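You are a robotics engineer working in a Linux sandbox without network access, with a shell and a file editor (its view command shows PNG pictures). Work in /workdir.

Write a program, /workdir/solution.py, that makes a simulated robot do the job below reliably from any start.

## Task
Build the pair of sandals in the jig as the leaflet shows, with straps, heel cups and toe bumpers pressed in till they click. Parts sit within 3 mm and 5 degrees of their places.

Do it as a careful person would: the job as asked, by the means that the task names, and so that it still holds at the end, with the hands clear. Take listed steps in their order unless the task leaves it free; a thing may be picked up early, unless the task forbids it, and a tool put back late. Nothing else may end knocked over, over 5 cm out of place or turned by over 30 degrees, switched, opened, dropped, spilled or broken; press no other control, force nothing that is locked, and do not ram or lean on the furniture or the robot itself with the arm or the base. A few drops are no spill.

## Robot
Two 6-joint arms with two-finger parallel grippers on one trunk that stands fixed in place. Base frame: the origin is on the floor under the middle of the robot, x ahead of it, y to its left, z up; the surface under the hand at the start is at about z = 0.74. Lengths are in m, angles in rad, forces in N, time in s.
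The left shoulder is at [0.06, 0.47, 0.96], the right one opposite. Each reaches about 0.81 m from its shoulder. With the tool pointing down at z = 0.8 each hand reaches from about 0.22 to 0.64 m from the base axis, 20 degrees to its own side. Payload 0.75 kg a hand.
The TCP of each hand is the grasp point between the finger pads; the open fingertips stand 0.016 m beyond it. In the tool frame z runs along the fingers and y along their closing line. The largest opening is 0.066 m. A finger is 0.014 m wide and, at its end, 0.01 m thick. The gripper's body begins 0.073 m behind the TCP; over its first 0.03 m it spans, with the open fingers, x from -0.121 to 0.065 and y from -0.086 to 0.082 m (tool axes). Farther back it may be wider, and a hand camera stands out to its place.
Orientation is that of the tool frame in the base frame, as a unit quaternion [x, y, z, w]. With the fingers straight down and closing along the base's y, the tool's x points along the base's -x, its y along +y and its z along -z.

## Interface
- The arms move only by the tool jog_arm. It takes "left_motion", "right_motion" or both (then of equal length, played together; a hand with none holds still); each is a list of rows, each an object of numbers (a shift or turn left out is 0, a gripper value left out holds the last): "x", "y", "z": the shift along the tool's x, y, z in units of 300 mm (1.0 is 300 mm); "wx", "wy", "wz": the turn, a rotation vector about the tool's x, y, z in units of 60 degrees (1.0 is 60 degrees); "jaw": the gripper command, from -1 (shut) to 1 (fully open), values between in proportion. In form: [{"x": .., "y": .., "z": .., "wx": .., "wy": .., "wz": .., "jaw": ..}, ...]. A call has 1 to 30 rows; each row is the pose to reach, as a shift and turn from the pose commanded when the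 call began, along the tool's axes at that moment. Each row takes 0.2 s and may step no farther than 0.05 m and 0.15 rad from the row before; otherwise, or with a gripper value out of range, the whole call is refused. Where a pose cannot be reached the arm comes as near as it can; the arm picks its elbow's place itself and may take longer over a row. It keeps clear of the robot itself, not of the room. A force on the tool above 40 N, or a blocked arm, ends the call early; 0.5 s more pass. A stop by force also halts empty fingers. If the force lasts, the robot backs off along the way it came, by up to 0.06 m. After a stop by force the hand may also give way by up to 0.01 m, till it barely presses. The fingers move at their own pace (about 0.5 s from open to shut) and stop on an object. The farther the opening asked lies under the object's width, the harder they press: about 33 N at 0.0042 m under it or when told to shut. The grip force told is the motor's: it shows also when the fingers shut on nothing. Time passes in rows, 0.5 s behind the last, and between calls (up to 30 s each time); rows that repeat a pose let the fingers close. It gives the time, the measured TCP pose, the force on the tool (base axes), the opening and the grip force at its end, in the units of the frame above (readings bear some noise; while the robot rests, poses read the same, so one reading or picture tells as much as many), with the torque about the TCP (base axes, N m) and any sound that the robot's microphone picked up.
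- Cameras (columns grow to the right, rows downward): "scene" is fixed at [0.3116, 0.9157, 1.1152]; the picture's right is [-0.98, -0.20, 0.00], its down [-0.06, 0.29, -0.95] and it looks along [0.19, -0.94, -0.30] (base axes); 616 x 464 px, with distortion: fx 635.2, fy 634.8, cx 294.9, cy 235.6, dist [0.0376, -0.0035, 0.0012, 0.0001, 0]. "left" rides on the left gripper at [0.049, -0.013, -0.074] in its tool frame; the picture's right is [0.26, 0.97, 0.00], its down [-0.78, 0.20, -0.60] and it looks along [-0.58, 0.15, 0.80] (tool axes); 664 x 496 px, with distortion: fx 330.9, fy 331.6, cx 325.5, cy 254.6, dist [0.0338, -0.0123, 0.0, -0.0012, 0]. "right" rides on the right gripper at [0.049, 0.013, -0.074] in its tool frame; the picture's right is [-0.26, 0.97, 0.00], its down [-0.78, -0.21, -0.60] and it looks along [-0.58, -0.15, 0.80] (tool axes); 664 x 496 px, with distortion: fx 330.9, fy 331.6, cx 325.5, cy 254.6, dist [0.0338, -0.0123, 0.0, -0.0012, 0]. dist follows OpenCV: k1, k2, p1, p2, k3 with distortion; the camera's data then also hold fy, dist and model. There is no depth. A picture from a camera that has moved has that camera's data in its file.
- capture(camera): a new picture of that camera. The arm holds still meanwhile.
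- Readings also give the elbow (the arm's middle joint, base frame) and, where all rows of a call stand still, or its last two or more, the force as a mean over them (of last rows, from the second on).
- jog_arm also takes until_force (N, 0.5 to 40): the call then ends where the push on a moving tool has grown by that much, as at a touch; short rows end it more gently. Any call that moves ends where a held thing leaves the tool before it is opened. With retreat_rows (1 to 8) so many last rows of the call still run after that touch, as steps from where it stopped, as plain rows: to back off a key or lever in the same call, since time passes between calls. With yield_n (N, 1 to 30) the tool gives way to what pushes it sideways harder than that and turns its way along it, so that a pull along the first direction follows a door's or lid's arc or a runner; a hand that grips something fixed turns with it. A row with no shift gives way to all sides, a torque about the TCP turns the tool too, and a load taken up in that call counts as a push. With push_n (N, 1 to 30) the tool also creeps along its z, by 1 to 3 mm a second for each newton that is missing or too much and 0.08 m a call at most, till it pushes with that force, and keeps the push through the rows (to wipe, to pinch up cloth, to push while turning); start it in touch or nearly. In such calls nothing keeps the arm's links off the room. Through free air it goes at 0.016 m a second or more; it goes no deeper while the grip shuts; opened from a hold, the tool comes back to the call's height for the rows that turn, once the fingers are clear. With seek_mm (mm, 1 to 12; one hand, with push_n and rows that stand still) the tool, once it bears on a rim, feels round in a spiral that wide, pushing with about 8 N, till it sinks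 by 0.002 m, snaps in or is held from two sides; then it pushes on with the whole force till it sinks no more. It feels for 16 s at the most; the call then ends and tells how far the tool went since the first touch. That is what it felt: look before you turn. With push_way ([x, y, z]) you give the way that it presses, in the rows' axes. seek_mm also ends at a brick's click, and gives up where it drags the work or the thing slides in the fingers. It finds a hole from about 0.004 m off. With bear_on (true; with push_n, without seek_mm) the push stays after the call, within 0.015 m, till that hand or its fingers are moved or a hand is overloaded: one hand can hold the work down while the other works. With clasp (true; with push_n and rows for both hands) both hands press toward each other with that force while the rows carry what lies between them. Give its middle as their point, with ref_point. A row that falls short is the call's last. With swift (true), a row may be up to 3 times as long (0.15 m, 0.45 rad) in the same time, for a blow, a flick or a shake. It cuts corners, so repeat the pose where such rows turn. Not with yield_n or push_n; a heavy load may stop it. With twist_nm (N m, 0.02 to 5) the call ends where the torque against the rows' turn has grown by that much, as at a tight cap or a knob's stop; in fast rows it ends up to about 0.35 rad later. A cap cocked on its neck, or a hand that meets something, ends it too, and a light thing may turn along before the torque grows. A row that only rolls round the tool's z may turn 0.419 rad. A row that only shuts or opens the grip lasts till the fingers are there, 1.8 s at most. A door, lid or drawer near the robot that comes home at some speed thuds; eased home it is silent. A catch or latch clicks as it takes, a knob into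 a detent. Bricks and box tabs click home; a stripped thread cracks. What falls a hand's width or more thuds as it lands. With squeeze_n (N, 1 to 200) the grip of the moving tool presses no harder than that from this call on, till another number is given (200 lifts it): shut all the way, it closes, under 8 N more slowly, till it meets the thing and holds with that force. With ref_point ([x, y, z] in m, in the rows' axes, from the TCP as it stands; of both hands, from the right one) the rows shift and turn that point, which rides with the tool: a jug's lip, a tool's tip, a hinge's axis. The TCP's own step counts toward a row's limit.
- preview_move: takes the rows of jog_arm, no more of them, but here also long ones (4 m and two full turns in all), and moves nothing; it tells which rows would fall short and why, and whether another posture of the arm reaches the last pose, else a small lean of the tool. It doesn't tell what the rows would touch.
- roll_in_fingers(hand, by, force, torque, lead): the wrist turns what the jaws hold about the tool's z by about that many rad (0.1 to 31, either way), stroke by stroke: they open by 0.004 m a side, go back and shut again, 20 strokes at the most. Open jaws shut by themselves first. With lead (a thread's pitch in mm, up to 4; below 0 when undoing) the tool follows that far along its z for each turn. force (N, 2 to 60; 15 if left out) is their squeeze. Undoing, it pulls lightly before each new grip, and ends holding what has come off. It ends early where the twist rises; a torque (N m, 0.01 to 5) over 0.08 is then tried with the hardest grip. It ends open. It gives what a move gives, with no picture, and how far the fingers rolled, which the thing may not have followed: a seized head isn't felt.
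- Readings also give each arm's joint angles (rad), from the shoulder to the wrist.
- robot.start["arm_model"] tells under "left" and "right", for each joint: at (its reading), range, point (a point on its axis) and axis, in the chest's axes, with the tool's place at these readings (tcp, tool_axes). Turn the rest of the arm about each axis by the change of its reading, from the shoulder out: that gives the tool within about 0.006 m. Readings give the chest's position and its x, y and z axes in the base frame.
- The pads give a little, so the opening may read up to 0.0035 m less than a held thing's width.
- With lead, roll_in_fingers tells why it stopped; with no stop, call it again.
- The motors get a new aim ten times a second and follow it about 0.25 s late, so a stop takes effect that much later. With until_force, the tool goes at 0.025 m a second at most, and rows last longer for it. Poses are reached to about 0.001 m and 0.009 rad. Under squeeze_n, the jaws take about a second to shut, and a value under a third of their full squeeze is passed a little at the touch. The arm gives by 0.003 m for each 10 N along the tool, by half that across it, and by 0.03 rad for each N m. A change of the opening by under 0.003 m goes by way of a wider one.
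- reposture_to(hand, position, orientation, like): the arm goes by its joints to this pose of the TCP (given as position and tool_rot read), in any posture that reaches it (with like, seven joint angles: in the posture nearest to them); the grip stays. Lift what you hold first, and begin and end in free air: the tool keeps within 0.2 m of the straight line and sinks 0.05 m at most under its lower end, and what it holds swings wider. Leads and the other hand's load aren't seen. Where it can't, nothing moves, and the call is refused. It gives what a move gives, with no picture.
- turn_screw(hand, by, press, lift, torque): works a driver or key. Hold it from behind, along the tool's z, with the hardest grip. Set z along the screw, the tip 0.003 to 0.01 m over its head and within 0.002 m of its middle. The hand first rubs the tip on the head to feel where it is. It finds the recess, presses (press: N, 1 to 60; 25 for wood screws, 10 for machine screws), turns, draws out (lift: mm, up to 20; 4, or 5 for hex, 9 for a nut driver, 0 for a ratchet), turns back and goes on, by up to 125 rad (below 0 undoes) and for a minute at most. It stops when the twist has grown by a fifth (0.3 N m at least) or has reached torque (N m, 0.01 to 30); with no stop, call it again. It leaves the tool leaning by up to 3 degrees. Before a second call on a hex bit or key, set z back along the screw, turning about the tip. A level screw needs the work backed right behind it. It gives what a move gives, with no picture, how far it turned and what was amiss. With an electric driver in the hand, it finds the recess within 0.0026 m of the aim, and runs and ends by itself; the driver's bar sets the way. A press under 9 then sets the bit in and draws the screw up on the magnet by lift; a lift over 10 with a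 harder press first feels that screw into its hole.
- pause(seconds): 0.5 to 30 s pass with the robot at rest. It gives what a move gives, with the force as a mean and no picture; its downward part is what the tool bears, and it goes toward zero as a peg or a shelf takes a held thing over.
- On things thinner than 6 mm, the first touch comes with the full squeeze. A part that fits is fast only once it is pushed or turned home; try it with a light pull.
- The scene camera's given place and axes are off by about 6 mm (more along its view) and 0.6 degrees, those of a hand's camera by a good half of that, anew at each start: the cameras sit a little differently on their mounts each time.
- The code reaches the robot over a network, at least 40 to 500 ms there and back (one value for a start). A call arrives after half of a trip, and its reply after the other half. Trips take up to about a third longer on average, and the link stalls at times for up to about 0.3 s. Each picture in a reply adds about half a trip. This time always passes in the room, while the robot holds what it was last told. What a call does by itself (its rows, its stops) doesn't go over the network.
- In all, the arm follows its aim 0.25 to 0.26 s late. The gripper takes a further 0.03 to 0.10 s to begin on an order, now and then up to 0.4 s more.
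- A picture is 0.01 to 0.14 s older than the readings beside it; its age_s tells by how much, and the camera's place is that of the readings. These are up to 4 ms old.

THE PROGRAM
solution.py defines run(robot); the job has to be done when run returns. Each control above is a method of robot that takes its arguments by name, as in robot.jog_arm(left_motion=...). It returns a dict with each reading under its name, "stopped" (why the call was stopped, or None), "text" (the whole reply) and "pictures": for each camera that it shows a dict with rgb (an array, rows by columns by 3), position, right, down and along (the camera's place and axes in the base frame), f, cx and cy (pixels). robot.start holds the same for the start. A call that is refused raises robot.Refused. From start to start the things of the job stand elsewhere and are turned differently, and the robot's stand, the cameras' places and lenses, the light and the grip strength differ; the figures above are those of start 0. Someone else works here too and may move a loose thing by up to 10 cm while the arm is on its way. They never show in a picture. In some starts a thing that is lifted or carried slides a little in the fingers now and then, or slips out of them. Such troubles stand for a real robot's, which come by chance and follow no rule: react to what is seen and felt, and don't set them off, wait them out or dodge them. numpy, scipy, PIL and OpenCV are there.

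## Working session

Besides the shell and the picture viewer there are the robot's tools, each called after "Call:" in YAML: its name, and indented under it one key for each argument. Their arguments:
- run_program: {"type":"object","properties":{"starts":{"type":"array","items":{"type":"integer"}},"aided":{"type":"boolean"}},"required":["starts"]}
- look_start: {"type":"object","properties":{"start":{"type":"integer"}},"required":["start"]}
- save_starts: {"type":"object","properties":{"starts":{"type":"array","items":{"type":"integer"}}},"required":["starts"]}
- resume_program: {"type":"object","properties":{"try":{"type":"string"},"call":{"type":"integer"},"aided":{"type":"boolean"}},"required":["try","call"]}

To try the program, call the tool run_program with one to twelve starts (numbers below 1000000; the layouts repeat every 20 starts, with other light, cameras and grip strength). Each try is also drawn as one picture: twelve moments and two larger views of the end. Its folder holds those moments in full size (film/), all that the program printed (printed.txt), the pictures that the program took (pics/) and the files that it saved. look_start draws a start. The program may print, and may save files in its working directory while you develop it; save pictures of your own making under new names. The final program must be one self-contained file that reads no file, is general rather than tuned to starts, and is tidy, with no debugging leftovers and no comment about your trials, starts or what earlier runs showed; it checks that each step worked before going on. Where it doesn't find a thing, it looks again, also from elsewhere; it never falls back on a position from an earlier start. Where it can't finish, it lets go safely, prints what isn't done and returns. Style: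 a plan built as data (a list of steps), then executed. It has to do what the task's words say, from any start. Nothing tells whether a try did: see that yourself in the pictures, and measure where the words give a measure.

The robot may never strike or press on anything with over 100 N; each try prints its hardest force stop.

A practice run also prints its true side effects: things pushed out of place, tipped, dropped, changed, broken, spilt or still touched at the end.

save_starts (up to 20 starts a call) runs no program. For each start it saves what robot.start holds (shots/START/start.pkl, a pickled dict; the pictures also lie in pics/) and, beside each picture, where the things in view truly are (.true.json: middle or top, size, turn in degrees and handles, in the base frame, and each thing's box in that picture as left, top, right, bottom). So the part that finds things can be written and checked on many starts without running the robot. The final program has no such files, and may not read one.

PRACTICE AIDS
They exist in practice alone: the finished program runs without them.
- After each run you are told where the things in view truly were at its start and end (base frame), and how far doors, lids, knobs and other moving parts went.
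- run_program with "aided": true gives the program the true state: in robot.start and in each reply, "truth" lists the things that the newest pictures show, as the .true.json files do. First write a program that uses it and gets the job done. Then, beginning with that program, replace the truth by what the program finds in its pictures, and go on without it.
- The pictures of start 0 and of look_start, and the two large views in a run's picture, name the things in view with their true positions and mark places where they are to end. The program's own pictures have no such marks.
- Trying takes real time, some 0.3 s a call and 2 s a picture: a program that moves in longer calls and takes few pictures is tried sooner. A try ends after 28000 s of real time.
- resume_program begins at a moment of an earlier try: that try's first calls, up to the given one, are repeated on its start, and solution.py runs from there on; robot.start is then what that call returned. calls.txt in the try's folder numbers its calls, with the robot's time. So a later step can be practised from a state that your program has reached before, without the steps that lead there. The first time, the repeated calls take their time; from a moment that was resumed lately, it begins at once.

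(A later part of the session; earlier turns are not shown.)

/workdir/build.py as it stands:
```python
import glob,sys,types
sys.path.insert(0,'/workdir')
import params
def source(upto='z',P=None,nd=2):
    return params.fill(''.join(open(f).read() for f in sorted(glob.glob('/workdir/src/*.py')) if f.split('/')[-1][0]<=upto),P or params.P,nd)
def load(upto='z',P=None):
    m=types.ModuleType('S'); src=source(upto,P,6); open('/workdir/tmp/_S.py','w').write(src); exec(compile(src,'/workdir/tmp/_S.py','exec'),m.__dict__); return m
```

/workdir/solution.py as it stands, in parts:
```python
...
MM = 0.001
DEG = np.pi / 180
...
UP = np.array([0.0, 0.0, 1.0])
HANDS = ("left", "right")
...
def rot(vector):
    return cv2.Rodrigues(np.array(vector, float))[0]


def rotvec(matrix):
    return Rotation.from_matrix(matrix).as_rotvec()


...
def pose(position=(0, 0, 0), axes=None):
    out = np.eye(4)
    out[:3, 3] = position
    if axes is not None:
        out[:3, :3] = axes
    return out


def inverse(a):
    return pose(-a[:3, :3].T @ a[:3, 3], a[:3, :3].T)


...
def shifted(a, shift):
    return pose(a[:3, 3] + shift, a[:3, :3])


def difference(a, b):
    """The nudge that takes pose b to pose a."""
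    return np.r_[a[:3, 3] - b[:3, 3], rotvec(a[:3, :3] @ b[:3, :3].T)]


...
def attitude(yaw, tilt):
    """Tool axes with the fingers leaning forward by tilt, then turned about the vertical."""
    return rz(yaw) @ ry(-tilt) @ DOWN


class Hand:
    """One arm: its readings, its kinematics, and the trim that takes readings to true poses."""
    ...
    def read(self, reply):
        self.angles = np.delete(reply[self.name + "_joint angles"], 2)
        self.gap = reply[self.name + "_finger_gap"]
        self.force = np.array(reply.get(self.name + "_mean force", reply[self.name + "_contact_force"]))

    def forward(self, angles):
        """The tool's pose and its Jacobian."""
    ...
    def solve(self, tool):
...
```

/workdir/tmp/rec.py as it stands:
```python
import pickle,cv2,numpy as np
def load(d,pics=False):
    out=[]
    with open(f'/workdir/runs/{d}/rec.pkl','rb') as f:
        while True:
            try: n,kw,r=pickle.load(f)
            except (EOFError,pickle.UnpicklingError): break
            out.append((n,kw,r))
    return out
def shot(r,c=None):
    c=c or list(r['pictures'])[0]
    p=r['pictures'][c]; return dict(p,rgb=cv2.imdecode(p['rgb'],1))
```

```bash
cd /workdir; export OMP_NUM_THREADS=1; cat > tmp/cmd.py <<'EOF'
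import sys; sys.path[:0]=['/workdir/tmp','/workdir']
import rec,build,numpy as np,pickle,types
S=build.load()
def chain(d,name,C0=None):
    R=rec.load(d)
    class Rb: start=R[0][2]
    h=S.Hand(Rb,name); C=h.command if C0 is None else C0
    out=[];seg=0
    for i,(n,kw,r) in enumerate(R):
        if n=='jog_arm' and name+'_motion' in kw:
            rows=[C@S.pose(np.array([w['x'],w['y'],w['z']])*.3,S.rot(np.array([w['wx'],w['wy'],w['wz']])*np.pi/3)) for w in kw[name+'_motion']]
            h.read(r); C=rows[-1]
            bad=bool(r['stopped']) or 'out of reach' in r['text']
            out.append(dict(i=i,rows=rows,q=h.angles.copy(),F=np.array(r[name+'_contact_force']),bad=bad,seg=seg,t=r['time'],gap=h.gap))
            if bad: C=h.forward(h.angles)[0]; seg+=1
    return h,out,R[0][2]
if __name__=='__main__':
    D={}
    for s in (0,1,2):
        for name in ('left','right'):
            h,o,st=chain(f'007_start{s}',name); D[s,name]=(o,np.delete(st[name+'_joint angles'],2))
    pickle.dump(D,open('/workdir/tmp/cmd.pkl','wb'))
    print([(j['range'],j['at']) for j in st['arm_model']['left']['joints']] if 'joints' in st['arm_model']['left'] else st['arm_model']['left'])
    np.set_printoptions(suppress=True,precision=0,linewidth=200)
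    h,o,st=chain('007_start0','left')
    prev=None
    for c in o[:60]:
        qc=h.solve(c['rows'][-1]); print(c['i'],len(c['rows']),'dcmd',(qc-prev)*1e3 if prev is not None else '','q-c',(c['q']-qc)*1e3,c['F']); prev=qc
EOF
python tmp/cmd.py; sed -n 1,80p runs/006_start1/solution.py | tail -60
```

```text
{'at': [0.89832, 0.2522, 0.0, 1.32697, 0.0007, 1.58266, 0.89413], 'range': [[-3.05433, 3.05433], [-1.81514, 1.22173], [0.0, 0.0], [0.03491, 3.10669], [-3.05433, 3.05433], [-1.8326, 2.19911], [-3.05433, 3.05433]], 'point': [[0.06, 0.47, -0.0481], [0.06, 0.47, 0.0], [0.06, 0.47, 0.0], [0.1425, 0.3663, 0.2757], [0.2671, 0.2099, 0.274], [0.3294, 0.1316, 0.2732], [0.328, 0.1332, 0.1684]], 'axis': [[0.0, 0.0, -1.0], [0.7823, 0.6229, 0.0], [0.0, 0.0, 0.0], [0.7823, 0.6229, 0.0], [-0.6228, 0.7823, 0.0083], [0.7823, 0.6229, -0.0007], [0.0131, -0.0153, 0.9998]], 'slides': [False, False, False, False, False, False, False], 'tcp': [0.3269, 0.1347, 0.0735], 'tool_axes': [[-0.9999, 0.0033, 0.0124], [0.0035, 0.9999, 0.0153], [-0.0123, 0.0153, -0.9998]]}
1 10 dcmd  q-c [-0. -0. -3.  2.  5. -2.] [-2.  2. -1.]
3 5 dcmd [-384. -288.  372.  -20. -130. -389.] q-c [ 2.  7. -3.  8.  5.  0.] [ 2. -3.  0.]
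9 9 dcmd [ 232.  740. -358. -150. -513.  321.] q-c [ -5. -10.  17.   8.  -2. -11.] [-4.  4.  0.]
10 9 dcmd [ 2.  4. -8. -1.  3.  2.] q-c [ 1.  5.  0.  7. 11. -2.] [-3.  2.  0.]
12 10 dcmd [  6.  45.  20. -11. -74.  11.] q-c [ 2.  6. -8.  6.  7. -5.] [0. 1. 0.]
13 9 dcmd [-0. -1.  4.  1.  2.  1.] q-c [ 2. 12. -5.  7.  7. -5.] [ 1. -0. -1.]
14 9 dcmd [-0. -3.  0. -0.  1.  0.] q-c [ 1. 13. -5.  8. -0. -5.] [ 2. -1. -2.]
15 3 dcmd [0. 0. 0. 0. 0. 0.] q-c [ 1. 13. -5. 10.  2. -5.] [ 0. -2.  1.]
17 1 dcmd [ -1. -60.  -5.  12.  64. -14.] q-c [ 2. 22. -0.  7. -3. -3.] [ 2. -2. -3.]
18 4 dcmd [ 201.  303. -596.   -9.  327.  236.] q-c [  0.   6.  -7.   2.  10. -11.] [-5.  5. -0.]
20 9 dcmd [ -1.  18.   6.  -1. -22.   4.] q-c [ 1. 16. -3.  1.  5. -3.] [-0.  1. -1.]
22 9 dcmd [-0. -5. -3.  7. -0. -2.] q-c [  1.  21. -16.   1.  17.   1.] [-1.  2. -0.]
24 10 dcmd [  0.  17.   8.  -2. -28.   2.] q-c [  1.  12. -14.   1.  10.   1.] [ 0. -1. -0.]
26 9 dcmd [ -1. -20.  -4.   4.  25.  -5.] q-c [ 2. 27. -9. -1.  9.  4.] [ 0. -1. -1.]
28 9 dcmd [ 0. -2. -4.  0.  1. -2.] q-c [  2.  27. -20.   1.  15.  -3.] [ 3. -5. -2.]
30 9 dcmd [-0. -2.  5. -0. -2.  1.] q-c [  2.  29. -10.   4.  10.  -2.] [ 3. -5. -2.]
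32 9 dcmd [-0. -2.  1. -1. -1.  1.] q-c [ 2. 23. -4.  0.  5. -1.] [ 1. -2. -3.]
34 11 dcmd [ -0.  21.   2.  -0. -21.   3.] q-c [  1.  13. -13.  -2.   7.  -3.] [ 1. -2. -0.]
36 9 dcmd [  1. -20.  -6.  -0.  25.  -4.] q-c [-0. 24. -6.  3. 14. -1.] [ 1. -1. -1.]
38 9 dcmd [ 1. -0.  1. -0. -4.  0.] q-c [ 0. 24. -9.  1.  5.  0.] [ 1. -1. -2.]
40 9 dcmd [-0.  0.  2.  0.  1. -0.] q-c [ 0. 23. -9.  3. 13. -3.] [-2.  3. -1.]
42 11 dcmd [ -1.  19.   6.  -2. -26.   5.] q-c [  1.  11. -12.   3.  13.  -5.] [ 1. -1. -1.]
44 9 dcmd [  0. -19.  -3.   1.  22.  -3.] q-c [  3.  25. -18.   1.  15.   2.] [ 1. -1. -2.]
46 9 dcmd [ 0. -0. -0. -1. -0. -1.] q-c [ 3. 19. -9.  5. 13. -2.] [-0.  0. -1.]
48 9 dcmd [-0.  2. -1. -1. -1.  1.] q-c [ 1. 20. -8. -0.  9. -2.] [ 2. -2. -2.]
50 9 dcmd [-1. -1.  4.  2. -0.  1.] q-c [  2.  20. -14.   2.  14.   2.] [-2.  4. -1.]
52 11 dcmd [  0.  20.   2.  -3. -24.   4.] q-c [ 1.  9.  2.  3.  9. -2.] [-2.  3. -1.]
54 9 dcmd [ 0. 10.  7.  1. -3.  0.] q-c [  1.   8. -12.   2.   8.  -5.] [ 2. -2.  0.]
56 3 dcmd [0. 0. 0. 0. 0. 0.] q-c [  1.   8. -12.   6.   8.  -5.] [-2.  3.  0.]
57 2 dcmd [ -1. -60. -11.   8.  54. -14.] q-c [  2.  40. -19.   5.  14.  -3.] [-0. -0. -2.]
59 1 dcmd [  0.   9. -13.   4.  16.  -5.] q-c [  2.  29. -22.   1.  18.   0.] [-1.  1. -0.]
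60 8 dcmd [-264. -857. 1012.   23. -197. -276.] q-c [ 3. 17. -7. -0. -7.  5.] [ 3. -2. -1.]
150 6 dcmd [ -451.   272.   101.   218.  -393. -1061.] q-c [ 5.  2.  3. 21.  3. -9.] [-4.  1.  1.]
151 9 dcmd [  0.  13.  -1. -14. -11.  10.] q-c [  4.   8.  -0.  17.  10. -14.] [-1.  1. -1.]
153 10 dcmd [  1.  83.   4. -10. -92.   4.] q-c [  4.   0.  -0.  27.   3. -16.] [-1. -0.  1.]
154 9 dcmd [ 0.  5. -1. -5.  4. -0.] q-c [  3.   5.  -2.  20.   8. -15.] [-1.  0. -1.]
155 3 dcmd [0. 0. 0. 0. 0. 0.] q-c [  3.   5.  -2.  30.   1. -24.] [ 2. -0. -0.]
157 1 dcmd [ -0. -86.  -8.  -4.  88.   5.] q-c [  4.  15.   6.  27.   0. -27.] [ 2. -1. -3.]
158 11 dcmd [  704.   602. -1157.  -236.   628.  1313.] q-c [ -3.  -3.   9.   5.  -2. -10.] [-4.  5.  0.]
160 9 dcmd [  1.  20.  -1.  10. -20.   9.] q-c [ -1.  14. -10.   3.   7.  -4.] [ 2. -2. -1.]
162 9 dcmd [  2. -13.  16.   5. -16.   1.] q-c [  2.  20. -16.  -0.   9.  -1.] [ 3. -4. -2.]
164 9 dcmd [ -7.   1. -11.  17.  12. -11.] q-c [  3.  19. -14.   1.  12.  -1.] [-0. -0. -1.]
166 9 dcmd [-4.  0. -1.  7. -2. -3.] q-c [ 3. 21. -9. -1.  7. -1.] [ 1. -2. -1.]
168 9 dcmd [ -4.  13.   5.   7. -20.  -2.] q-c [ 4.  8. -5.  3.  3. -2.] [ 0. -0.  0.]
170 9 dcmd [ -31.   45. -133.   96.  131.  -52.] q-c [ -0.  17. -19.  -3.  16.  -1.] [0. 2. 0.]
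172 9 dcmd [  17.  -68.  147.  -46. -135.   25.] q-c [ -3.  26. -21.   1.  20.  -2.] [-2.  3. -1.]
174 9 dcmd [  3. -18.  34.  -5. -33.   1.] q-c [ -1.  22. -15.   2.  19.   3.] [-3.  2. -0.]
176 9 dcmd [  2. -11.  23.  -5. -24.  -0.] q-c [  2.  22. -14.   2.  13.  -3.] [ 2. -2. -2.]
178 9 dcmd [-0. 20. -9. -7. -6.  9.] q-c [ 3.  6. -8.  2.  9. -2.] [-0. -0.  1.]
180 9 dcmd [  3. -15.  -1.  -7.  16.   7.] q-c [ -0.  20. -12.  -0.  14.  -0.] [-2.  3.  0.]
182 10 dcmd [ -1.  14.   8.   4. -23.  -4.] q-c [  1.   8. -16.  -1.  19.   2.] [-6.  6.  2.]
184 9 dcmd [ -2. -16.  -5.   6.  20.  -9.] q-c [  3.  24. -23.   1.  20.  -1.] [-2.  2. -1.]
186 9 dcmd [-0. -4.  7. -3. -6.  4.] q-c [  3.  25. -13.   3.   7.  -3.] [ 4. -7. -1.]
188 9 dcmd [ 1. -2.  4. -6. -1.  6.] q-c [-0. 22. -4.  2.  9. -2.] [-1.  2. -1.]
190 9 dcmd [-1. -1. -0.  4. -2. -4.] q-c [  1.  22. -10.  -3.   6.   0.] [ 4. -5. -1.]
192 9 dcmd [ -0.  14.   5.   1. -20.   0.] q-c [  2.  11. -16.   4.  12.  -5.] [-0. -0.  2.]
194 9 dcmd [ 3. 13.  4. -8. -4. 11.] q-c [ -1.  13. -17.  -2.   8.  -1.] [ 3. -4.  4.]
196 3 dcmd [0. 0. 0. 0. 0. 0.] q-c [  1.  11. -17.  -0.   1.  -1.] [ 4. -5. -0.]
197 2 dcmd [ -1. -56. -23.   3.  53.  -7.] q-c [ 1. 31.  1. -1.  4.  3.] [ 0. -1. -2.]
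199 1 dcmd [-0.  2.  6. -0.  8.  2.] q-c [ 1. 27. -4.  0.  9.  0.] [ 3. -2. -2.]
def Rx(a): return rx(np.radians(a))
SG={'left':-1,'right':1}
LT=0.1997
def shoulder(h): return np.array([0.06,-0.47*SG[h],0.96])
def fk(h,q):
    s=SG[h]
    R=rz(s*q[0])@ry(q[1]); p=shoulder(h)+R@[0.06,0,0.3]
    R=R@ry(q[2]); p=p+R@[0,0,0.3]
    R=R@rz(s*q[3])@ry(q[4]); p=p+R@[0,0,LT]
    return p,R@rz(s*q[5])
def ik(h,p,R):
    s=SG[h]; w=np.array(p)-R[:,2]*LT-shoulder(h)
    a=np.arctan2(w[1],w[0]); r=np.hypot(w[0],w[1]); d=np.linalg.norm(w)
    l1=np.hypot(.06,.3); l2=.3; o=np.arctan2(.06,.3)
    c=(d*d-l1*l1-l2*l2)/(2*l1*l2)
    if abs(c)>1: return None
    e=np.arccos(c)
    q2=np.arctan2(r,w[2])-np.arctan2(l2*np.sin(e),l1+l2*np.cos(e))-o
    q3=e+o
    M=(rz(a)@ry(q2+q3)).T@R
    q5=np.arccos(np.clip(M[2,2],-1,1)); q4=np.arctan2(M[1,2],M[0,2]); q6=np.arctan2(M[2,1],-M[2,0])
    return np.array([s*a,q2,q3,s*q4,q5,s*q6])
def q6(r,h): return np.delete(np.array(r[h+'_joint angles']),2)
def jac(h,q):
    p,R=fk(h,q); J=np.zeros((6,6))
    for i in range(6):
        d=np.array(q,float); d[i]+=1e-6; p2,R2=fk(h,d); W=R2@R.T
        J[:3,i]=(p2-p)*1e6; J[3:,i]=np.array([W[2,1],W[0,2],W[1,0]])*1e6
    return J
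import pickle
def run(robot):
    rng=np.random.default_rng(0); log=[]
    last=robot.start
    cmd={h:(np.array(last[h+'_position']),Rot.from_quat(last[h+'_tool_rot']).as_matrix()) for h in SG}
    def send(tag,Q):
        nonlocal last
        args={}
        for h in Q:
            p0,R0=cmd[h]; rows=[]
            for q in Q[h]:
                p,R=fk(h,q); a=R0.T@(p-p0)/0.3; b=Rot.from_matrix(R0.T@R).as_rotvec()/(np.pi/3)
                rows.append(dict(zip(('x','y','z','wx','wy','wz'),map(float,np.r_[a,b]))))
            args[h+'_motion']=rows; cmd[h]=(p,R)
        last=robot.jog_arm(**args,**({'swift':True} if 0 else {}))
        log.append((tag,Q,{k:v for k,v in last.items() if k!='pictures'})); pickle.dump(log,open('log.pkl','wb'))
    base={'left':ik('left',[0.47,0.12,0.83],Ry(-22)@DOWN),'right':ik('right',[0.45,-0.14,0.83],Ry(-22)@DOWN)}
    send('go',{h:list(np.linspace(q6(last,h),base[h],16))[1:] for h in SG})
    D=np.array([.008,.014,.007,.004,.004,.008])
    for k in range(25):
        t={h:base[h]+rng.normal(size=6)*.011 for h in SG}
        send('plain',{h:[t[h]]*2 for h in SG}); send('still',{h:[t[h]]*2 for h in SG})
    for k in range(15):
        t={h:base[h]+rng.normal(size=6)*.006 for h in SG}; s=rng.choice([-1,1],6)
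        send('dither2',{h:[t[h]+s*D*a*(-1)**i for i,a in enumerate((1.6,1.4,1.2,1.0,.85,.7,.55,.4,.25,0)) for _ in(0,1)] for h in SG})
    for k in range(15):
        t={h:base[h]+rng.normal(size=6)*.006 for h in SG}; s=rng.choice([-1,1],6)
        send('dither1',{h:[t[h]+s*D*a*(-1)**i for i,a in enumerate(np.linspace(2.2,0,16))] for h in SG})
    for a in list(range(0,25))+list(range(24,-25,-1))+list(range(-24,10)):
        send('stair',{h:[base[h]+a*.0015] for h in SG})
```

```bash
cd /workdir; export OMP_NUM_THREADS=1; python - <<'EOF'
import pickle,numpy as np
np.set_printoptions(suppress=True,precision=0,linewidth=200)
L=pickle.load(open('runs/006_start1/log.pkl','rb'))
q6=lambda r,h: np.delete(np.array(r[h+'_joint angles']),2)
st=[l for l in L if l[0]=='stair']
b={h:st[0][1][h][-1] for h in('left','right')}
for k,(t,Q,r) in enumerate(st):
    print(k,round((Q['left'][-1]-b['left'])[0]*1e3,1),*[(q6(r,h)-b[h])*1e3 for h in b],r['left_contact_force'])
print()
for t,Q,r in L[1:25]: print(t,*[( (Q[h][-1]-b[h])*1e3,(q6(r,h)-Q[h][-1])*1e3) for h in ('left',)])
for t,Q,r in L[51:81]: print(t,*[(q6(r,h)-Q[h][-1])*1e3 for h in b])
EOF
```

```text
Traceback (most recent call last):
  File "<stdin>", line 6, in <module>
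IndexError: list index out of range
```

```bash
cd /workdir; export OMP_NUM_THREADS=1; ls runs/00[56]*/; python - <<'EOF'
import pickle,numpy as np,collections,glob
np.set_printoptions(suppress=True,precision=0,linewidth=200)
for f in sorted(glob.glob('runs/00[56]*/log.pkl')):
    L=pickle.load(open(f,'rb')); print(f,collections.Counter(l[0] for l in L))
L=pickle.load(open('runs/006_start2/log.pkl','rb'))
q6=lambda r,h: np.delete(np.array(r[h+'_joint angles']),2)
st=[l for l in L if l[0]=='stair']
if st:
  b={h:st[0][1][h][-1] for h in('left','right')}
  for k,(t,Q,r) in enumerate(st):
    print(k,round((Q['left'][-1]-b['left'])[0]*1e3,1),*[(q6(r,h)-b[h])*1e3 for h in b],r['left_contact_force'])
EOF
```

```text
runs/005_start1/:
calls.txt
film
film.png
pics
printed.txt
solution.py

runs/005_start2/:
calls.txt
film
film.png
pics
printed.txt
solution.py

runs/006_start1/:
calls.txt
film
film.png
log.pkl
pics
printed.txt
solution.py

runs/006_start2/:
calls.txt
film
film.png
log.pkl
pics
printed.txt
solution.py
runs/006_start1/log.pkl Counter({'plain': 25, 'still': 25, 'dither2': 15, 'dither1': 10, 'go': 1})
runs/006_start2/log.pkl Counter({'plain': 25, 'still': 25, 'dither2': 15, 'dither1': 10, 'go': 1})
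```

```bash
cd /workdir; export OMP_NUM_THREADS=1; cat runs/006_start1/printed.txt | tail -3; python - <<'EOF'
import pickle,numpy as np,collections,glob
np.set_printoptions(suppress=True,precision=0,linewidth=200)
L=pickle.load(open('runs/006_start1/log.pkl','rb'))
q6=lambda r,h: np.delete(np.array(r[h+'_joint angles']),2)
prev=L[0]
for l in L[1:]:
    t,Q,r=l
    if t!='still':
        print(t,*[x for h in ('left','right') for x in ((Q[h][-1]-prev[1][h][-1])*1e3,'dq',(q6(r,h)-q6(prev[2],h))*1e3,'e',(q6(r,h)-Q[h][-1])*1e3,'|')])
    else: print('   still',*[(q6(r,h)-q6(prev[2],h))*1e3 for h in ('left','right')])
    prev=l
EOF
```

```text
Refused: row 2 steps farther than a row can; nothing moved
plain [ 1. -1.  7.  1. -6.  4.] dq [ 0.  0.  5. -5. -7.  6.] e [  2.  -4. -16.   8.  11.  -9.] | [ 14.  10.  -8. -14.  -7.   0.] dq [  7.  14.   2. -18. -10.   5.] e [ -4.  -2.  -5.  13.   5. -12.] |
   still [0. 1. 2. 0. 0. 0.] [0. 0. 0. 0. 0. 0.]
plain [-27.  -1. -21.  -9.  -0.  -7.] dq [-26.   0.  -4. -11.   0.   0.] e [ 3. -2.  3.  6. 11. -1.] | [-10.   1.   6.  29.  -0.   3.] dq [-6.  0. -2. 30. 14. -2.] e [  0.  -3. -13.  14.  19. -17.] |
   still [0. 0. 0. 0. 0. 0.] [-1.  0.  0.  2.  1.  0.]
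plain [36.  3.  6. -2.  1.  6.] dq [29.  0.  0.  0. -7.  3.] e [-4. -5. -3.  8.  3. -4.] | [-16. -14.  -0.  -9.  10.   0.] dq [-18.   0.   0.  -4.   6.  -7.] e [ -3.  10. -13.  22.  17. -24.] |
   still [0. 0. 0. 0. 0. 0.] [ 0. -1. -2.  0.  1.  0.]
plain [-17.  -2.  17.  27.  -9.  14.] dq [-12.   0.   7.  26.  -7.   5.] e [  1.  -3. -13.   8.   5. -13.] | [26. 11.  5. -9. 14. 18.] dq [ 23.   1.   0. -19.  13.  21.] e [ -6.  -0. -20.  12.  17. -21.] |
   still [0. 0. 0. 0. 0. 0.] [0. 0. 0. 0. 1. 0.]
plain [ 27.  16.  -5. -30.  14.  -9.] dq [ 23.  11.   2. -31.  10.   2.] e [-3. -8. -6.  6.  1. -2.] | [-29.  -4.   2.  11. -29. -29.] dq [-25.  -1.   0.  14. -21. -23.] e [ -2.   3. -22.  15.  26. -15.] |
   still [ 2.  0. -7.  4. 21.  0.] [ 0.  0. -1.  0.  0.  0.]
plain [-25. -27.  15.   8.   4. -10.] dq [-20.  -2.  -2.  10.   7. -16.] e [  4.  18. -30.  12.  25.  -8.] | [ 32.  10.   2. -32.  14.  15.] dq [ 32.   1.   0. -32.   9.   7.] e [ -2.  -6. -25.  15.  21. -23.] |
   still [0. 0. 0. 0. 0. 0.] [0. 0. 0. 0. 0. 0.]
plain [ 16.   6.   1.  -9. -11.  13.] dq [11.  0.  2. -3. -5.  2.] e [ -1.  12. -29.  19.  31. -19.] | [-17.   8.  -5.  17.  -5. -20.] dq [-11.   7.   0.  18.  -3.  -7.] e [  4.  -7. -20.  15.  23. -10.] |
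   still [ 0. -2.  0.  0.  0.  0.] [0. 0. 0. 0. 0. 0.]
plain [-25.  14. -14.  29.  -1.   8.] dq [-19.   2.  -5.  26.  -2.   7.] e [  5.  -2. -20.  16.  30. -20.] | [-4. -5. -7. -1.  7. 23.] dq [-3.  0. -6.  3.  8.  9.] e [  5.  -2. -19.  20.  24. -25.] |
   still [0. 0. 0. 0. 0. 0.] [-2.  0.  0.  0.  0.  0.]
plain [ 16. -13. -21. -30.  14.  -8.] dq [ 12.   0. -19. -35.  12.   0.] e [  1.  11. -18.  10.  29. -13.] | [  1. -29.  14.  -6. -11.  -5.] dq [  0.  -7.   2. -10. -14.   0.] e [  1.  20. -31.  16.  21. -20.] |
   still [ 0.  0. -2.  0.  0.  0.] [0. 0. 0. 0. 0. 0.]
plain [-27.  11.   8.  17.  -6.  -9.] dq [-25.   0.  -2.  21.  -8.  -5.] e [  3.   1. -31.  15.  27.  -9.] | [ 9.  3.  6. 22. 17.  6.] dq [ 5. -1.  5. 17. 20. 11.] e [ -3.  15. -32.  11.  24. -15.] |
   still [0. 0. 0. 0. 0. 0.] [2. 0. 2. 0. 0. 0.]
plain [ 33.   5.   7. -17.  -1. -11.] dq [ 28.  -2.   5. -11.   0. -10.] e [ -3.  -6. -33.  21.  28.  -8.] | [-23.  11. -22. -19. -21. -10.] dq [-17.   0. -10. -14. -13. -14.] e [  5.   4. -19.  16.  31. -19.] |
   still [0. 2. 0. 0. 0. 0.] [ 0.  0. -2.  2. -1.  0.]
plain [-5.  5. -1. 27. 17. 21.] dq [ 0.  2.  2. 19. 13. 15.] e [  2.  -8. -30.  13.  24. -14.] | [-10.  11.  10.  16.  16.   1.] dq [-13.   0.   2.  11.   7.   0.] e [  3.  -6. -29.  13.  22. -20.] |
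   still [0. 0. 0. 0. 0. 0.] [-1.  0.  1.  1.  0.  0.]
plain [ -0. -18. -21. -13. -24.  -1.] dq [  0.   0. -12. -12. -13.   0.] e [  2.  11. -21.  13.  35. -14.] | [ 23. -13. -13. -10.  -4. -21.] dq [ 14.   0.   0.   0.  -6. -23.] e [ -7.   6. -14.  24.  20. -23.] |
   still [0. 0. 0. 0. 0. 0.] [ 0.  0. -1. -1.  0.  0.]
plain [ -0.   3.   8. -25.  14. -15.] dq [  0.   0.   0. -22.   1.  -9.] e [  3.   8. -29.  16.  21.  -7.] | [-3. -4. 29.  5.  1. -0.] dq [ 0.  0. 14. -2.  6.  0.] e [ -5.  10. -31.  16.  25. -23.] |
   still [0. 0. 0. 0. 0. 0.] [0. 0. 0. 0. 0. 0.]
plain [15. 11. 25. 27.  4.  7.] dq [13.  0. 21. 17. 11.  0.] e [  1.  -3. -33.   6.  28. -15.] | [ 13.   1. -36.  12. -22.  14.] dq [ 10.   0. -14.  10. -26.  14.] e [ -7.   9.  -9.  14.  21. -23.] |
   still [0. 0. 0. 0. 0. 0.] [ 2. -2. -2. -1. -2.  3.]
plain [-20. -22.  -5.  -3. -15.   2.] dq [-14.   0.   0.   3.  -7.   2.] e [  7.  18. -28.  12.  36. -14.] | [-12.  17.  20. -17.  -0. -12.] dq [-7.  2.  7. -7. -4. -7.] e [ -0.  -8. -24.  23.  15. -15.] |
   still [-2.  0.  0.  0. -5.  0.] [0. 0. 2. 0. 0. 0.]
plain [ 14.  11. -10.  20.  -9. -12.] dq [ 10.  -2.   0.  13. -13.  -2.] e [  1.   6. -18.   5.  27.  -4.] | [  0.  -9. -11.  -2.   4.  22.] dq [ 0.  0.  0. -2.  9. -1.] e [ -0.   1. -10.  22.  21. -38.] |
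   still [0. 0. 0. 0. 0. 0.] [ 0.  0. -2.  0. -2.  3.]
plain [ -3.  -5.   5. -32.   9.  22.] dq [  0.   0.  -2. -25.   7.   9.] e [  4.  10. -25.  12.  25. -17.] | [ 7. 19. -1. 13. 16. -2.] dq [ 0.  8.  0. 10. 12. 11.] e [ -7. -10. -11.  19.  15. -22.] |
   still [0. 0. 0. 0. 2. 2.] [ 0.  0. -2.  0.  0.  0.]
plain [ -9.  -1. -11.  48.   4. -37.] dq [ -5.   0.  -3.  44.   4. -28.] e [  8.  11. -16.   8.  27.  -6.] | [ -9. -18.   3.   9.  13.  -8.] dq [ -2.   0.   0.   9.  14. -11.] e [ -0.   8. -16.  20.  16. -26.] |
   still [0. 0. 0. 0. 0. 0.] [0. 0. 0. 0. 0. 0.]
plain [ -5.  -5.   2. -50.  14.  40.] dq [ -7.  -2.   0. -45.  10.  28.] e [  6.  14. -18.  13.  23. -17.] | [ -7. -20. -14. -26. -45. -11.] dq [ -3. -10.  -8. -30. -38.   0.] e [  3.  18. -10.  15.  23. -15.] |
   still [ 0.  0. -2.  0.  0.  2.] [0. 0. 0. 0. 0. 0.]
plain [ 19.   7.  17.  11.   6. -15.] dq [12.  0.  3. 10. 14. -7.] e [ -1.   7. -34.  12.  31.  -7.] | [10. 41. 16. -3. 36. 12.] dq [ 0. 12.  1.  2. 24.  0.] e [ -6. -11. -25.  20.  11. -27.] |
   still [2. 0. 0. 0. 0. 0.] [ 0.  0.  0. -3.  0.  0.]
plain [ -3.  -6.  -1.  15. -27.  -0.] dq [  0.   0.   4.  14. -30.   0.] e [  3.  13. -30.  12.  27.  -7.] | [ -5.  -2.  -4.   8. -14.  -3.] dq [ 0.  2.  2. 12. -3. -2.] e [ -1.  -7. -19.  20.  22. -25.] |
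   still [ 0. -1.  0.  0.  0.  0.] [0. 0. 0. 0. 0. 0.]
plain [-12.  19. -16. -11.  -8. -11.] dq [ -7.   0.   0. -12.  -5.  -4.] e [  8.  -6. -14.  11.  31.   0.] | [ 39. -14.  -1. -10.   1.   4.] dq [ 36.   0.  -2. -11.  -2.   0.] e [ -5.   8. -20.  19.  19. -29.] |
   still [ 0.  1. -2.  0.  0.  0.] [0. 0. 0. 0. 0. 0.]
plain [  0. -17.  -7.  18.  21.   5.] dq [ 0.  0. -3. 17. 12. -2.] e [  8.  11. -12.  10.  22.  -7.] | [-33. -17. -24.  16.  -1. -11.] dq [-28.  -6. -14.  14.   0.   0.] e [  0.  19. -10.  17.  20. -18.] |
   still [ 0. -1. -2.  2.  0.  0.] [ 0.  0. -1.  0.  0.  0.]
plain [ -7.  16.   1. -31.   2.  12.] dq [ -9.   0.   0. -26.   4.   0.] e [  6.  -6. -15.  18.  24. -19.] | [-8. 12. 29.  2. -2. 20.] dq [-5.  0. 19. -5. -5. 21.] e [  3.   7. -22.  10.  17. -17.] |
   still [-1.  1. -2.  0.  0.  0.] [0. 0. 0. 0. 0. 0.]
dither2 [14. -4. 16. -7. -5. -8.] dq [ 12.   4.  11. -14.   0.   2.] e [  3.   3. -22.  11.  29.  -9.] | [ 10. -10.   4.  -1.  12. -12.] dq [  4. -12.   7.   2.  12. -14.] e [ -2.   5. -18.  13.  17. -19.] |
dither2 [-6. -9. -5. 17.  2.  2.] dq [-5. -7. -7. 19.  5. -3.] e [  4.   5. -24.  13.  32. -14.] | [-2. -3.  1.  3.  1.  5.] dq [-4. -5.  1.  2.  2.  9.] e [ -4.   3. -19.  12.  18. -16.] |
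dither2 [ 1. -4.  6.  4. -2. -4.] dq [-2. -2.  3.  9. -5. -4.] e [  1.   7. -27.  17.  29. -14.] | [  5.   0.   5. -16.  -6.  -1.] dq [  5.   4.   2. -11.  -7.  -3.] e [ -4.   7. -22.  17.  16. -18.] |
dither2 [-10.   8.  -4.  12.   2.  -7.] dq [-9.  4. -2.  5. -2. -7.] e [  3.   3. -25.  11.  25. -14.] | [ 10.   4. -12.  19.   6.  -4.] dq [13.  1. -9. 18. 10. -6.] e [ -2.   4. -19.  16.  20. -20.] |
dither2 [  0.  13.   6. -12.  -9.   3.] dq [ 2. 10.  4. -7. -5.  7.] e [  4.  -0. -27.  16.  29. -10.] | [-11.  -2.   1.  -4.   2.  -0.] dq [-13.  -5.   4.   0.   2.  -3.] e [ -3.   0. -15.  20.  20. -23.] |
dither2 [ 5. -6. -1.  4. 12. -1.] dq [ 3. -3.  0.  2. 12. -7.] e [  3.   3. -25.  15.  29. -16.] | [-10.  -1.   5. -10.  -5.  -3.] dq [ -7.   4.   3. -16.  -7.   5.] e [ -0.   5. -18.  13.  18. -14.] |
dither2 [ 8. -9. -6. -5. -4.  7.] dq [ 6. -7. -5. -4. -5.  7.] e [  0.   5. -25.  15.  28. -16.] | [18. -1.  1.  7.  1.  9.] dq [14.  0. -1. 10.  5.  7.] e [ -5.   7. -20.  16.  22. -17.] |
dither2 [ 1. -4.  8.  1. -2. -0.] dq [ 3. -6. 10.  0.  0.  4.] e [  2.   3. -23.  14.  30. -12.] | [ -3.   5. -20.  -7.   3.  -6.] dq [ -1.   7. -19.  -1.   4. -12.] e [ -3.   9. -19.  22.  23. -23.] |
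dither2 [-14.  15.  -0.   1.  12.  -2.] dq [-14.  16.  -2.   4.  14.  -4.] e [  3.   4. -24.  18.  32. -14.] | [-13.   1.  24.  -1.  11.  -3.] dq [-13.  -6.  26. -11.   7.   2.] e [ -3.   2. -17.  12.  19. -18.] |
dither2 [ 15. -17.   2.   1. -16.   7.] dq [ 14. -16.   2.  -2. -23.   7.] e [  2.   5. -24.  14.  25. -13.] | [13.  6.  6. 12. -4.  2.] dq [14.  6.  3. 16.  2.  0.] e [ -2.   3. -20.  16.  25. -20.] |
dither2 [-5. 12. -3. -0.  1. -9.] dq [ -3.  11.  -3.   2.   2. -12.] e [  3.   4. -24.  17.  26. -16.] | [-12.   2. -13.  -2. -15.  -8.] dq [-12.   5. -12.  -4. -23.  -7.] e [ -2.   5. -19.  14.  18. -19.] |
dither2 [  0.  -7.  -6.  -1.   0. -10.] dq [ -2.  -7.  -9.  -6.   2. -10.] e [  1.   5. -27.  12.  28. -16.] | [ 0. -8. 10. -4. 16.  9.] dq [  2. -11.   9.  -1.  14.   7.] e [ -0.   2. -20.  17.  16. -21.] |
dither2 [-8.  8.  4. 12. -1. 16.] dq [-7.  9.  7. 16.  5. 17.] e [  2.   6. -24.  15.  34. -14.] | [  1.  -6. -13.  -3.  -0.   2.] dq [  0.  -7. -11.  -7.   9.   3.] e [ -1.   1. -18.  13.  25. -20.] |
dither2 [  2.   4. -15. -12.   7.  -9.] dq [  3.   1. -16. -14.   7.  -7.] e [  3.   3. -26.  13.  34. -13.] | [  6.  15.   7.  -8. -13.   7.] dq [  3.  16.   9.  -4. -16.   9.] e [ -5.   2. -16.  17.  21. -19.] |
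dither2 [  8. -11.  10.   2.  -7.   7.] dq [  9. -10.   9.   0. -11.   9.] e [  4.   4. -26.  11.  30. -11.] | [  6. -14.   9.  21.  -6.  -8.] dq [  9. -12.   5.  23. -11.  -7.] e [ -1.   4. -19.  18.  16. -17.] |
dither1 [-6.  9. -1. 10.  5.  0.] dq [-7.  9. -2. 11. 11. -2.] e [  2.   5. -27.  12.  36. -13.] | [  1.  10.  -9. -13.  21.   6.] dq [ -2.   9.  -9. -16.  27.   3.] e [ -4.   3. -19.  15.  22. -20.] |
dither1 [ -5. -15.   1.  -9.   6.   2.] dq [ -5. -14.   0.  -9.   3.   2.] e [  3.   5. -28.  12.  33. -13.] | [ -4. -11.  -2.   3.  -6.  -4.] dq [ -1. -13.   0.   7.  -6.  -7.] e [ -1.   2. -17.  20.  22. -23.] |
dither1 [  9.   3.   3.  -4. -19.   4.] dq [  9.   1.   5.  -2. -19.   5.] e [  3.   3. -26.  14.  33. -13.] | [-7.  2. -2.  0.  4. -2.] dq [-7.  7. -5. -9.  4.  7.] e [ -1.   6. -20.  11.  22. -14.] |
dither1 [  4.   5.   4.   2.  18. -12.] dq [  3.   7.   0.  -2.  17. -10.] e [  2.   6. -30.  10.  33. -11.] | [-3. 13.  1. -3. -9. -3.] dq [ -2.  12.   0.  -1. -11.  -5.] e [ -1.   6. -21.  13.  19. -16.] |
dither1 [-4.  2. -9. -5. -4. -0.] dq [-5. -3. -3. -5. -5. -2.] e [  1.   1. -23.  10.  32. -13.] | [  9. -17.  -2.   2.  -8.   8.] dq [  7. -19.   0.   5. -10.   5.] e [ -2.   3. -18.  15.  17. -19.] |
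dither1 [-11.   1.  -2.  -3.  -4.  20.] dq [-11.   3.  -4.   0.  -5.  17.] e [  1.   3. -25.  13.  30. -15.] | [-2. 14.  5.  4. -1. -6.] dq [-2. 14.  5.  3.  5. -7.] e [ -2.   4. -18.  14.  23. -20.] |
dither1 [  5.  -2.   2.  -6.  -6. -11.] dq [  7.  -1.   4.  -5.  -5. -10.] e [  3.   4. -23.  15.  31. -15.] | [ 8.  6. -1.  1. 14. -2.] dq [ 7.  5. -1.  0. 16.  0.] e [ -3.   2. -18.  13.  25. -18.] |
dither1 [ 2.  5. -4. 15. 15. -1.] dq [ 2.  5. -4. 10. 14.  0.] e [  3.   3. -23.  10.  31. -14.] | [-6. -5. 10. -4.  2.  4.] dq [-5. -5.  8. -7. -5.  7.] e [ -1.   3. -20.  11.  19. -15.] |
dither1 [ -2.  -7.  -5.   0. -15.  -3.] dq [ -2.  -5.  -7.   6. -18.  -2.] e [  2.   6. -25.  15.  28. -13.] | [  6.  -9. -14.   7.  -4.   6.] dq [  5. -10. -10.  11.  -6.   2.] e [ -2.   1. -17.  14.  17. -19.] |
dither1 [-1.  7. 10.  4. 22. -9.] dq [ 0.  7.  7.  3. 23. -7.] e [  3.   5. -28.  14.  29. -11.] | [-13.  10.   2.  -1.  -9.  -4.] dq [-14.  14.  -2.   0.  -5.  -5.] e [ -3.   5. -21.  16.  21. -20.] |
```

```bash
cd /workdir; cat > tmp/exp1.py <<'EOF'

def run(robot):
    H={n:Hand(robot,n) for n in HANDS}
    base={'left':pose([0.47,0.10,0.84],attitude(0,20*DEG)),'right':pose([0.42,-0.20,0.84],attitude(0,10*DEG))}
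    log=[]
    def send(tag,C,**o):
        a={}
        for n,h in H.items():
            rows=[]
            for c in C[n]:
                st=inverse(h.command)@c
                rows.append(dict(zip(("x","y","z","wx","wy","wz"),map(float,np.r_[st[:3,3]/.3,rotvec(st[:3,:3])/(60*DEG)]))))
            a[n+'_motion']=rows; h.command=C[n][-1]
        r=robot.jog_arm(**a,**o); show(tag,r)
    def show(tag,r):
        s=f"{tag:8s} {r['time']:6.1f}"
        for n,h in H.items():
            h.read(r)
            s+=f" | c{np.round(difference(h.command,base[n])[:3]/MM,1)} d{np.round(difference(h.forward(h.angles)[0],h.command)[:3]/MM,1)} e{np.round((h.angles-h.solve(h.command))/MM)}"
        print(s,r['stopped'] or '', 'REACH' if 'out of reach' in r['text'] else '')
    for n,h in H.items():
        r=robot.reposture_to(hand=n,position=list(base[n][:3,3]),orientation=list(Rotation.from_matrix(base[n][:3,:3]).as_quat())); h.command=base[n]
        print(r['text'][-300:])
    show('rep',r)
    for k in range(3): show('pause',robot.pause(seconds=2))
    for k in range(4): send('still',{n:[base[n]]*2 for n in H})
    for ax in (2,0,1):
        for a in list(range(2,26,2))+list(range(22,-26,-2))+list(range(-22,1,2)):
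            send('stair%d'%ax,{n:[shifted(base[n],np.eye(3)[ax]*a*MM)] for n in H})
    for k in range(3): show('pause',robot.pause(seconds=2))
    for rep in range(3):
        send('up',{n:[shifted(base[n],UP*.03)] for n in H})
        send('down',{n:[shifted(base[n],UP*z) for z in np.linspace(.03,0,8)] for n in H})
        send('still',{n:[base[n]]*2 for n in H})
        send('dn',{n:[shifted(base[n],UP*-.03)] for n in H})
        send('upto',{n:[shifted(base[n],UP*z) for z in np.linspace(-.03,0,8)] for n in H})
        send('still',{n:[base[n]]*2 for n in H})
EOF
cat > mkexp.py <<'EOF'
import build,sys
src='import os\nfor _k in("OMP_NUM_THREADS","OPENBLAS_NUM_THREADS"): os.environ[_k]="1"\n'+build.source()+open(sys.argv[1]).read()+open('/workdir/dev.py').read()
open('/workdir/solution.py','w').write(src); compile(src,'solution.py','exec')
EOF
python mkexp.py tmp/exp1.py
```

```text
(no output)
```

Call:
run_program:
  starts: [1]
  aided: true

```text
start 1: the program ran to its end; ended at 191 s after 174 calls; force stops 0; side effects: none; picture: runs/008_start1/film.png
truly, at the start (base frame, m): left outsole middle [0.469, 0.135, 0.746], turned 1.0 degrees; left footbed middle [0.428, 0.257, 0.746], turned 8.0 degrees; heel cushion middle [0.356, 0.366, 0.75], turned 2.0 degrees; ball cushion middle [0.415, 0.388, 0.75], turned 22.0 degrees; shank middle [0.585, 0.354, 0.747], turned -19.0 degrees; right outsole middle [0.451, -0.249, 0.746], turned 2.0 degrees; right footbed middle [0.438, -0.359, 0.746], turned 10.0 degrees; heel cushion middle [0.386, -0.485, 0.75], turned -12.0 degrees; ball cushion middle [0.437, -0.47, 0.75], turned 3.0 degrees; shank middle [0.557, -0.475, 0.747], turned 11.0 degrees; heel cup middle [0.64, -0.007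, 0.77], turned 0.0 degrees; toe bumper middle [0.64, 0.076, 0.762], turned 0.0 degrees; instep strap middle [0.64, 0.159, 0.777], turned 0.0 degrees; middle strap middle [0.64, 0.242, 0.772], turned 0.0 degrees; toe strap middle [0.64, 0.325, 0.768], turned 0.0 degrees; heel cup middle [0.64, -0.093, 0.77], turned 0.0 degrees
truly, at the end (base frame, m): left outsole middle [0.469, 0.135, 0.746], turned 1.0 degrees; left footbed middle [0.428, 0.257, 0.746], turned 8.0 degrees; heel cushion middle [0.356, 0.366, 0.75], turned 2.0 degrees; ball cushion middle [0.415, 0.388, 0.75], turned 22.0 degrees; shank middle [0.585, 0.354, 0.747], turned -19.0 degrees; right outsole middle [0.451, -0.249, 0.746], turned 2.0 degrees; right footbed middle [0.438, -0.359, 0.746], turned 10.0 degrees; heel cushion middle [0.386, -0.485, 0.75], turned -12.0 degrees; ball cushion middle [0.437, -0.47, 0.75], turned 3.0 degrees; shank middle [0.557, -0.475, 0.747], turned 11.0 degrees; heel cup middle [0.64, -0.007, 0.77], turned 0.0 degrees; toe bumper middle [0.64, 0.076, 0.762], turned 0.0 degrees; instep strap middle [0.64, 0.159, 0.777], turned 0.0 degrees; middle strap middle [0.64, 0.242, 0.772], turned 0.0 degrees; toe strap middle [0.64, 0.325, 0.768], turned 0.0 degrees; heel cup middle [0.64, -0.093, 0.77], turned 0.0 degrees
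 -2.]  
down      167.7 | c[0. 0. 0.] d[-1.7 -0.5 -4.7] e[ 2. 12. -7.  6.  9. -9.] | c[0. 0. 0.] d[ 2.8 -0.1  3.9] e[ -5.   5. -26.   6.  33. -13.]  
still     168.8 | c[0. 0. 0.] d[-2.1  0.  -5.3] e[ 2. 12. -5.  6.  9. -9.] | c[0. 0. 0.] d[ 2.6 -0.3  3. ] e[ -5.   7. -26.   6.  33. -13.]  
dn        169.8 | c[  0.   0. -30.] d[-2.3 -0.2 -4.7] e[  2.  11.  -7.   9.  11. -10.] | c[  0.   0. -30.] d[ 2.6 -0.1  4.2] e[ -5.   2. -24.   8.  34. -14.]  
upto      172.1 | c[0. 0. 0.] d[ -7.7   6.6 -25.5] e[ 2. 39. 14.  2.  3.  5.] | c[0. 0. 0.] d[ -3.   -5.4 -11.2] e[-5. 29. -9.  3. 26. -3.]  
still     173.3 | c[0. 0. 0.] d[ -7.7   6.6 -25.5] e[ 2. 39. 14.  2.  3.  5.] | c[0. 0. 0.] d[ -2.5  -4.9 -10.7] e[ -5.  29. -11.   3.  26.  -3.]  
up        174.2 | c[ 0.  0. 30.] d[ -6.3   5.1 -24.1] e[ 2. 36. 13.  1.  1.  3.] | c[ 0.  0. 30.] d[ -2.   -4.3 -11.6] e[ -5.  32. -12.   3.  26.  -4.]  
down      176.6 | c[0. 0. 0.] d[-3.   0.9 -6.8] e[ 2. 12. -0.  6.  7. -6.] | c[0. 0. 0.] d[2.9 0.1 3.7] e[ -5.   5. -25.   6.  30. -15.]  
still     177.8 | c[0. 0. 0.] d[-3.   0.9 -6.8] e[ 2. 12. -0.  6.  7. -6.] | c[0. 0. 0.] d[ 2.2 -0.6  2.3] e[ -5.   7. -23.   6.  30. -15.]  
dn        178.7 | c[  0.   0. -30.] d[-2.7  0.6 -5.7] e[ 2. 11. -3.  7.  9. -7.] | c[  0.   0. -30.] d[ 1.6 -1.2  4.1] e[ -5.  -1. -18.   6.  32. -14.]  
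upto      181.1 | c[0. 0. 0.] d[ -7.8   6.7 -26. ] e[ 2. 40. 14.  2.  3.  5.] | c[0. 0. 0.] d[ -3.8  -5.4 -11.2] e[-4. 28. -7.  3. 26. -4.]  
still     182.2 | c[0. 0. 0.] d[ -7.2   6.1 -24.9] e[ 2. 39. 12.  2.  3.  5.] | c[0. 0. 0.] d[ -3.2  -4.9 -10.7] e[-4. 28. -9.  3. 26. -4.]  
up        183.2 | c[ 0.  0. 30.] d[ -6.3   5.1 -24.1] e[ 2. 36. 13.  1.  1.  5.] | c[ 0.  0. 30.] d[ -2.6  -4.2 -12.4] e[-4. 32. -9.  3. 23. -2.]  
down      185.5 | c[0. 0. 0.] d[-2.5  0.3 -5.7] e[ 2. 11. -2.  6.  7. -8.] | c[0. 0. 0.] d[ 2.2 -0.   4. ] e[ -4.   3. -23.   6.  31. -15.]  
still     186.7 | c[0. 0. 0.] d[-2.9  0.8 -6.3] e[ 2. 11. -0.  6.  7. -8.] | c[0. 0. 0.] d[2.3 0.1 4.1] e[ -4.   3. -23.   6.  30. -13.]  
dn        187.6 | c[  0.   0. -30.] d[-2.8  0.9 -5.2] e[ 2. 10. -3.  7. 11. -9.] | c[  0.   0. -30.] d[2.1 0.1 4.2] e[ -4.   1. -22.   8.  32. -16.]  
upto      190.0 | c[0. 0. 0.] d[ -7.5   6.5 -24.9] e[ 2. 39. 12.  2.  5.  3.] | c[0. 0. 0.] d[ -3.2  -4.9 -12. ] e[-4. 31. -9.  3. 24. -4.]  
still     191.1 | c[0. 0. 0.] d[ -7.2   6.2 -24.6] e[ 2. 39. 11.  2.  5.  3.] | c[0. 0. 0.] d[ -2.7  -4.5 -10.7] e[ -4.  29. -11.   3.  26.  -4.]  
real 102 cpu 3
```

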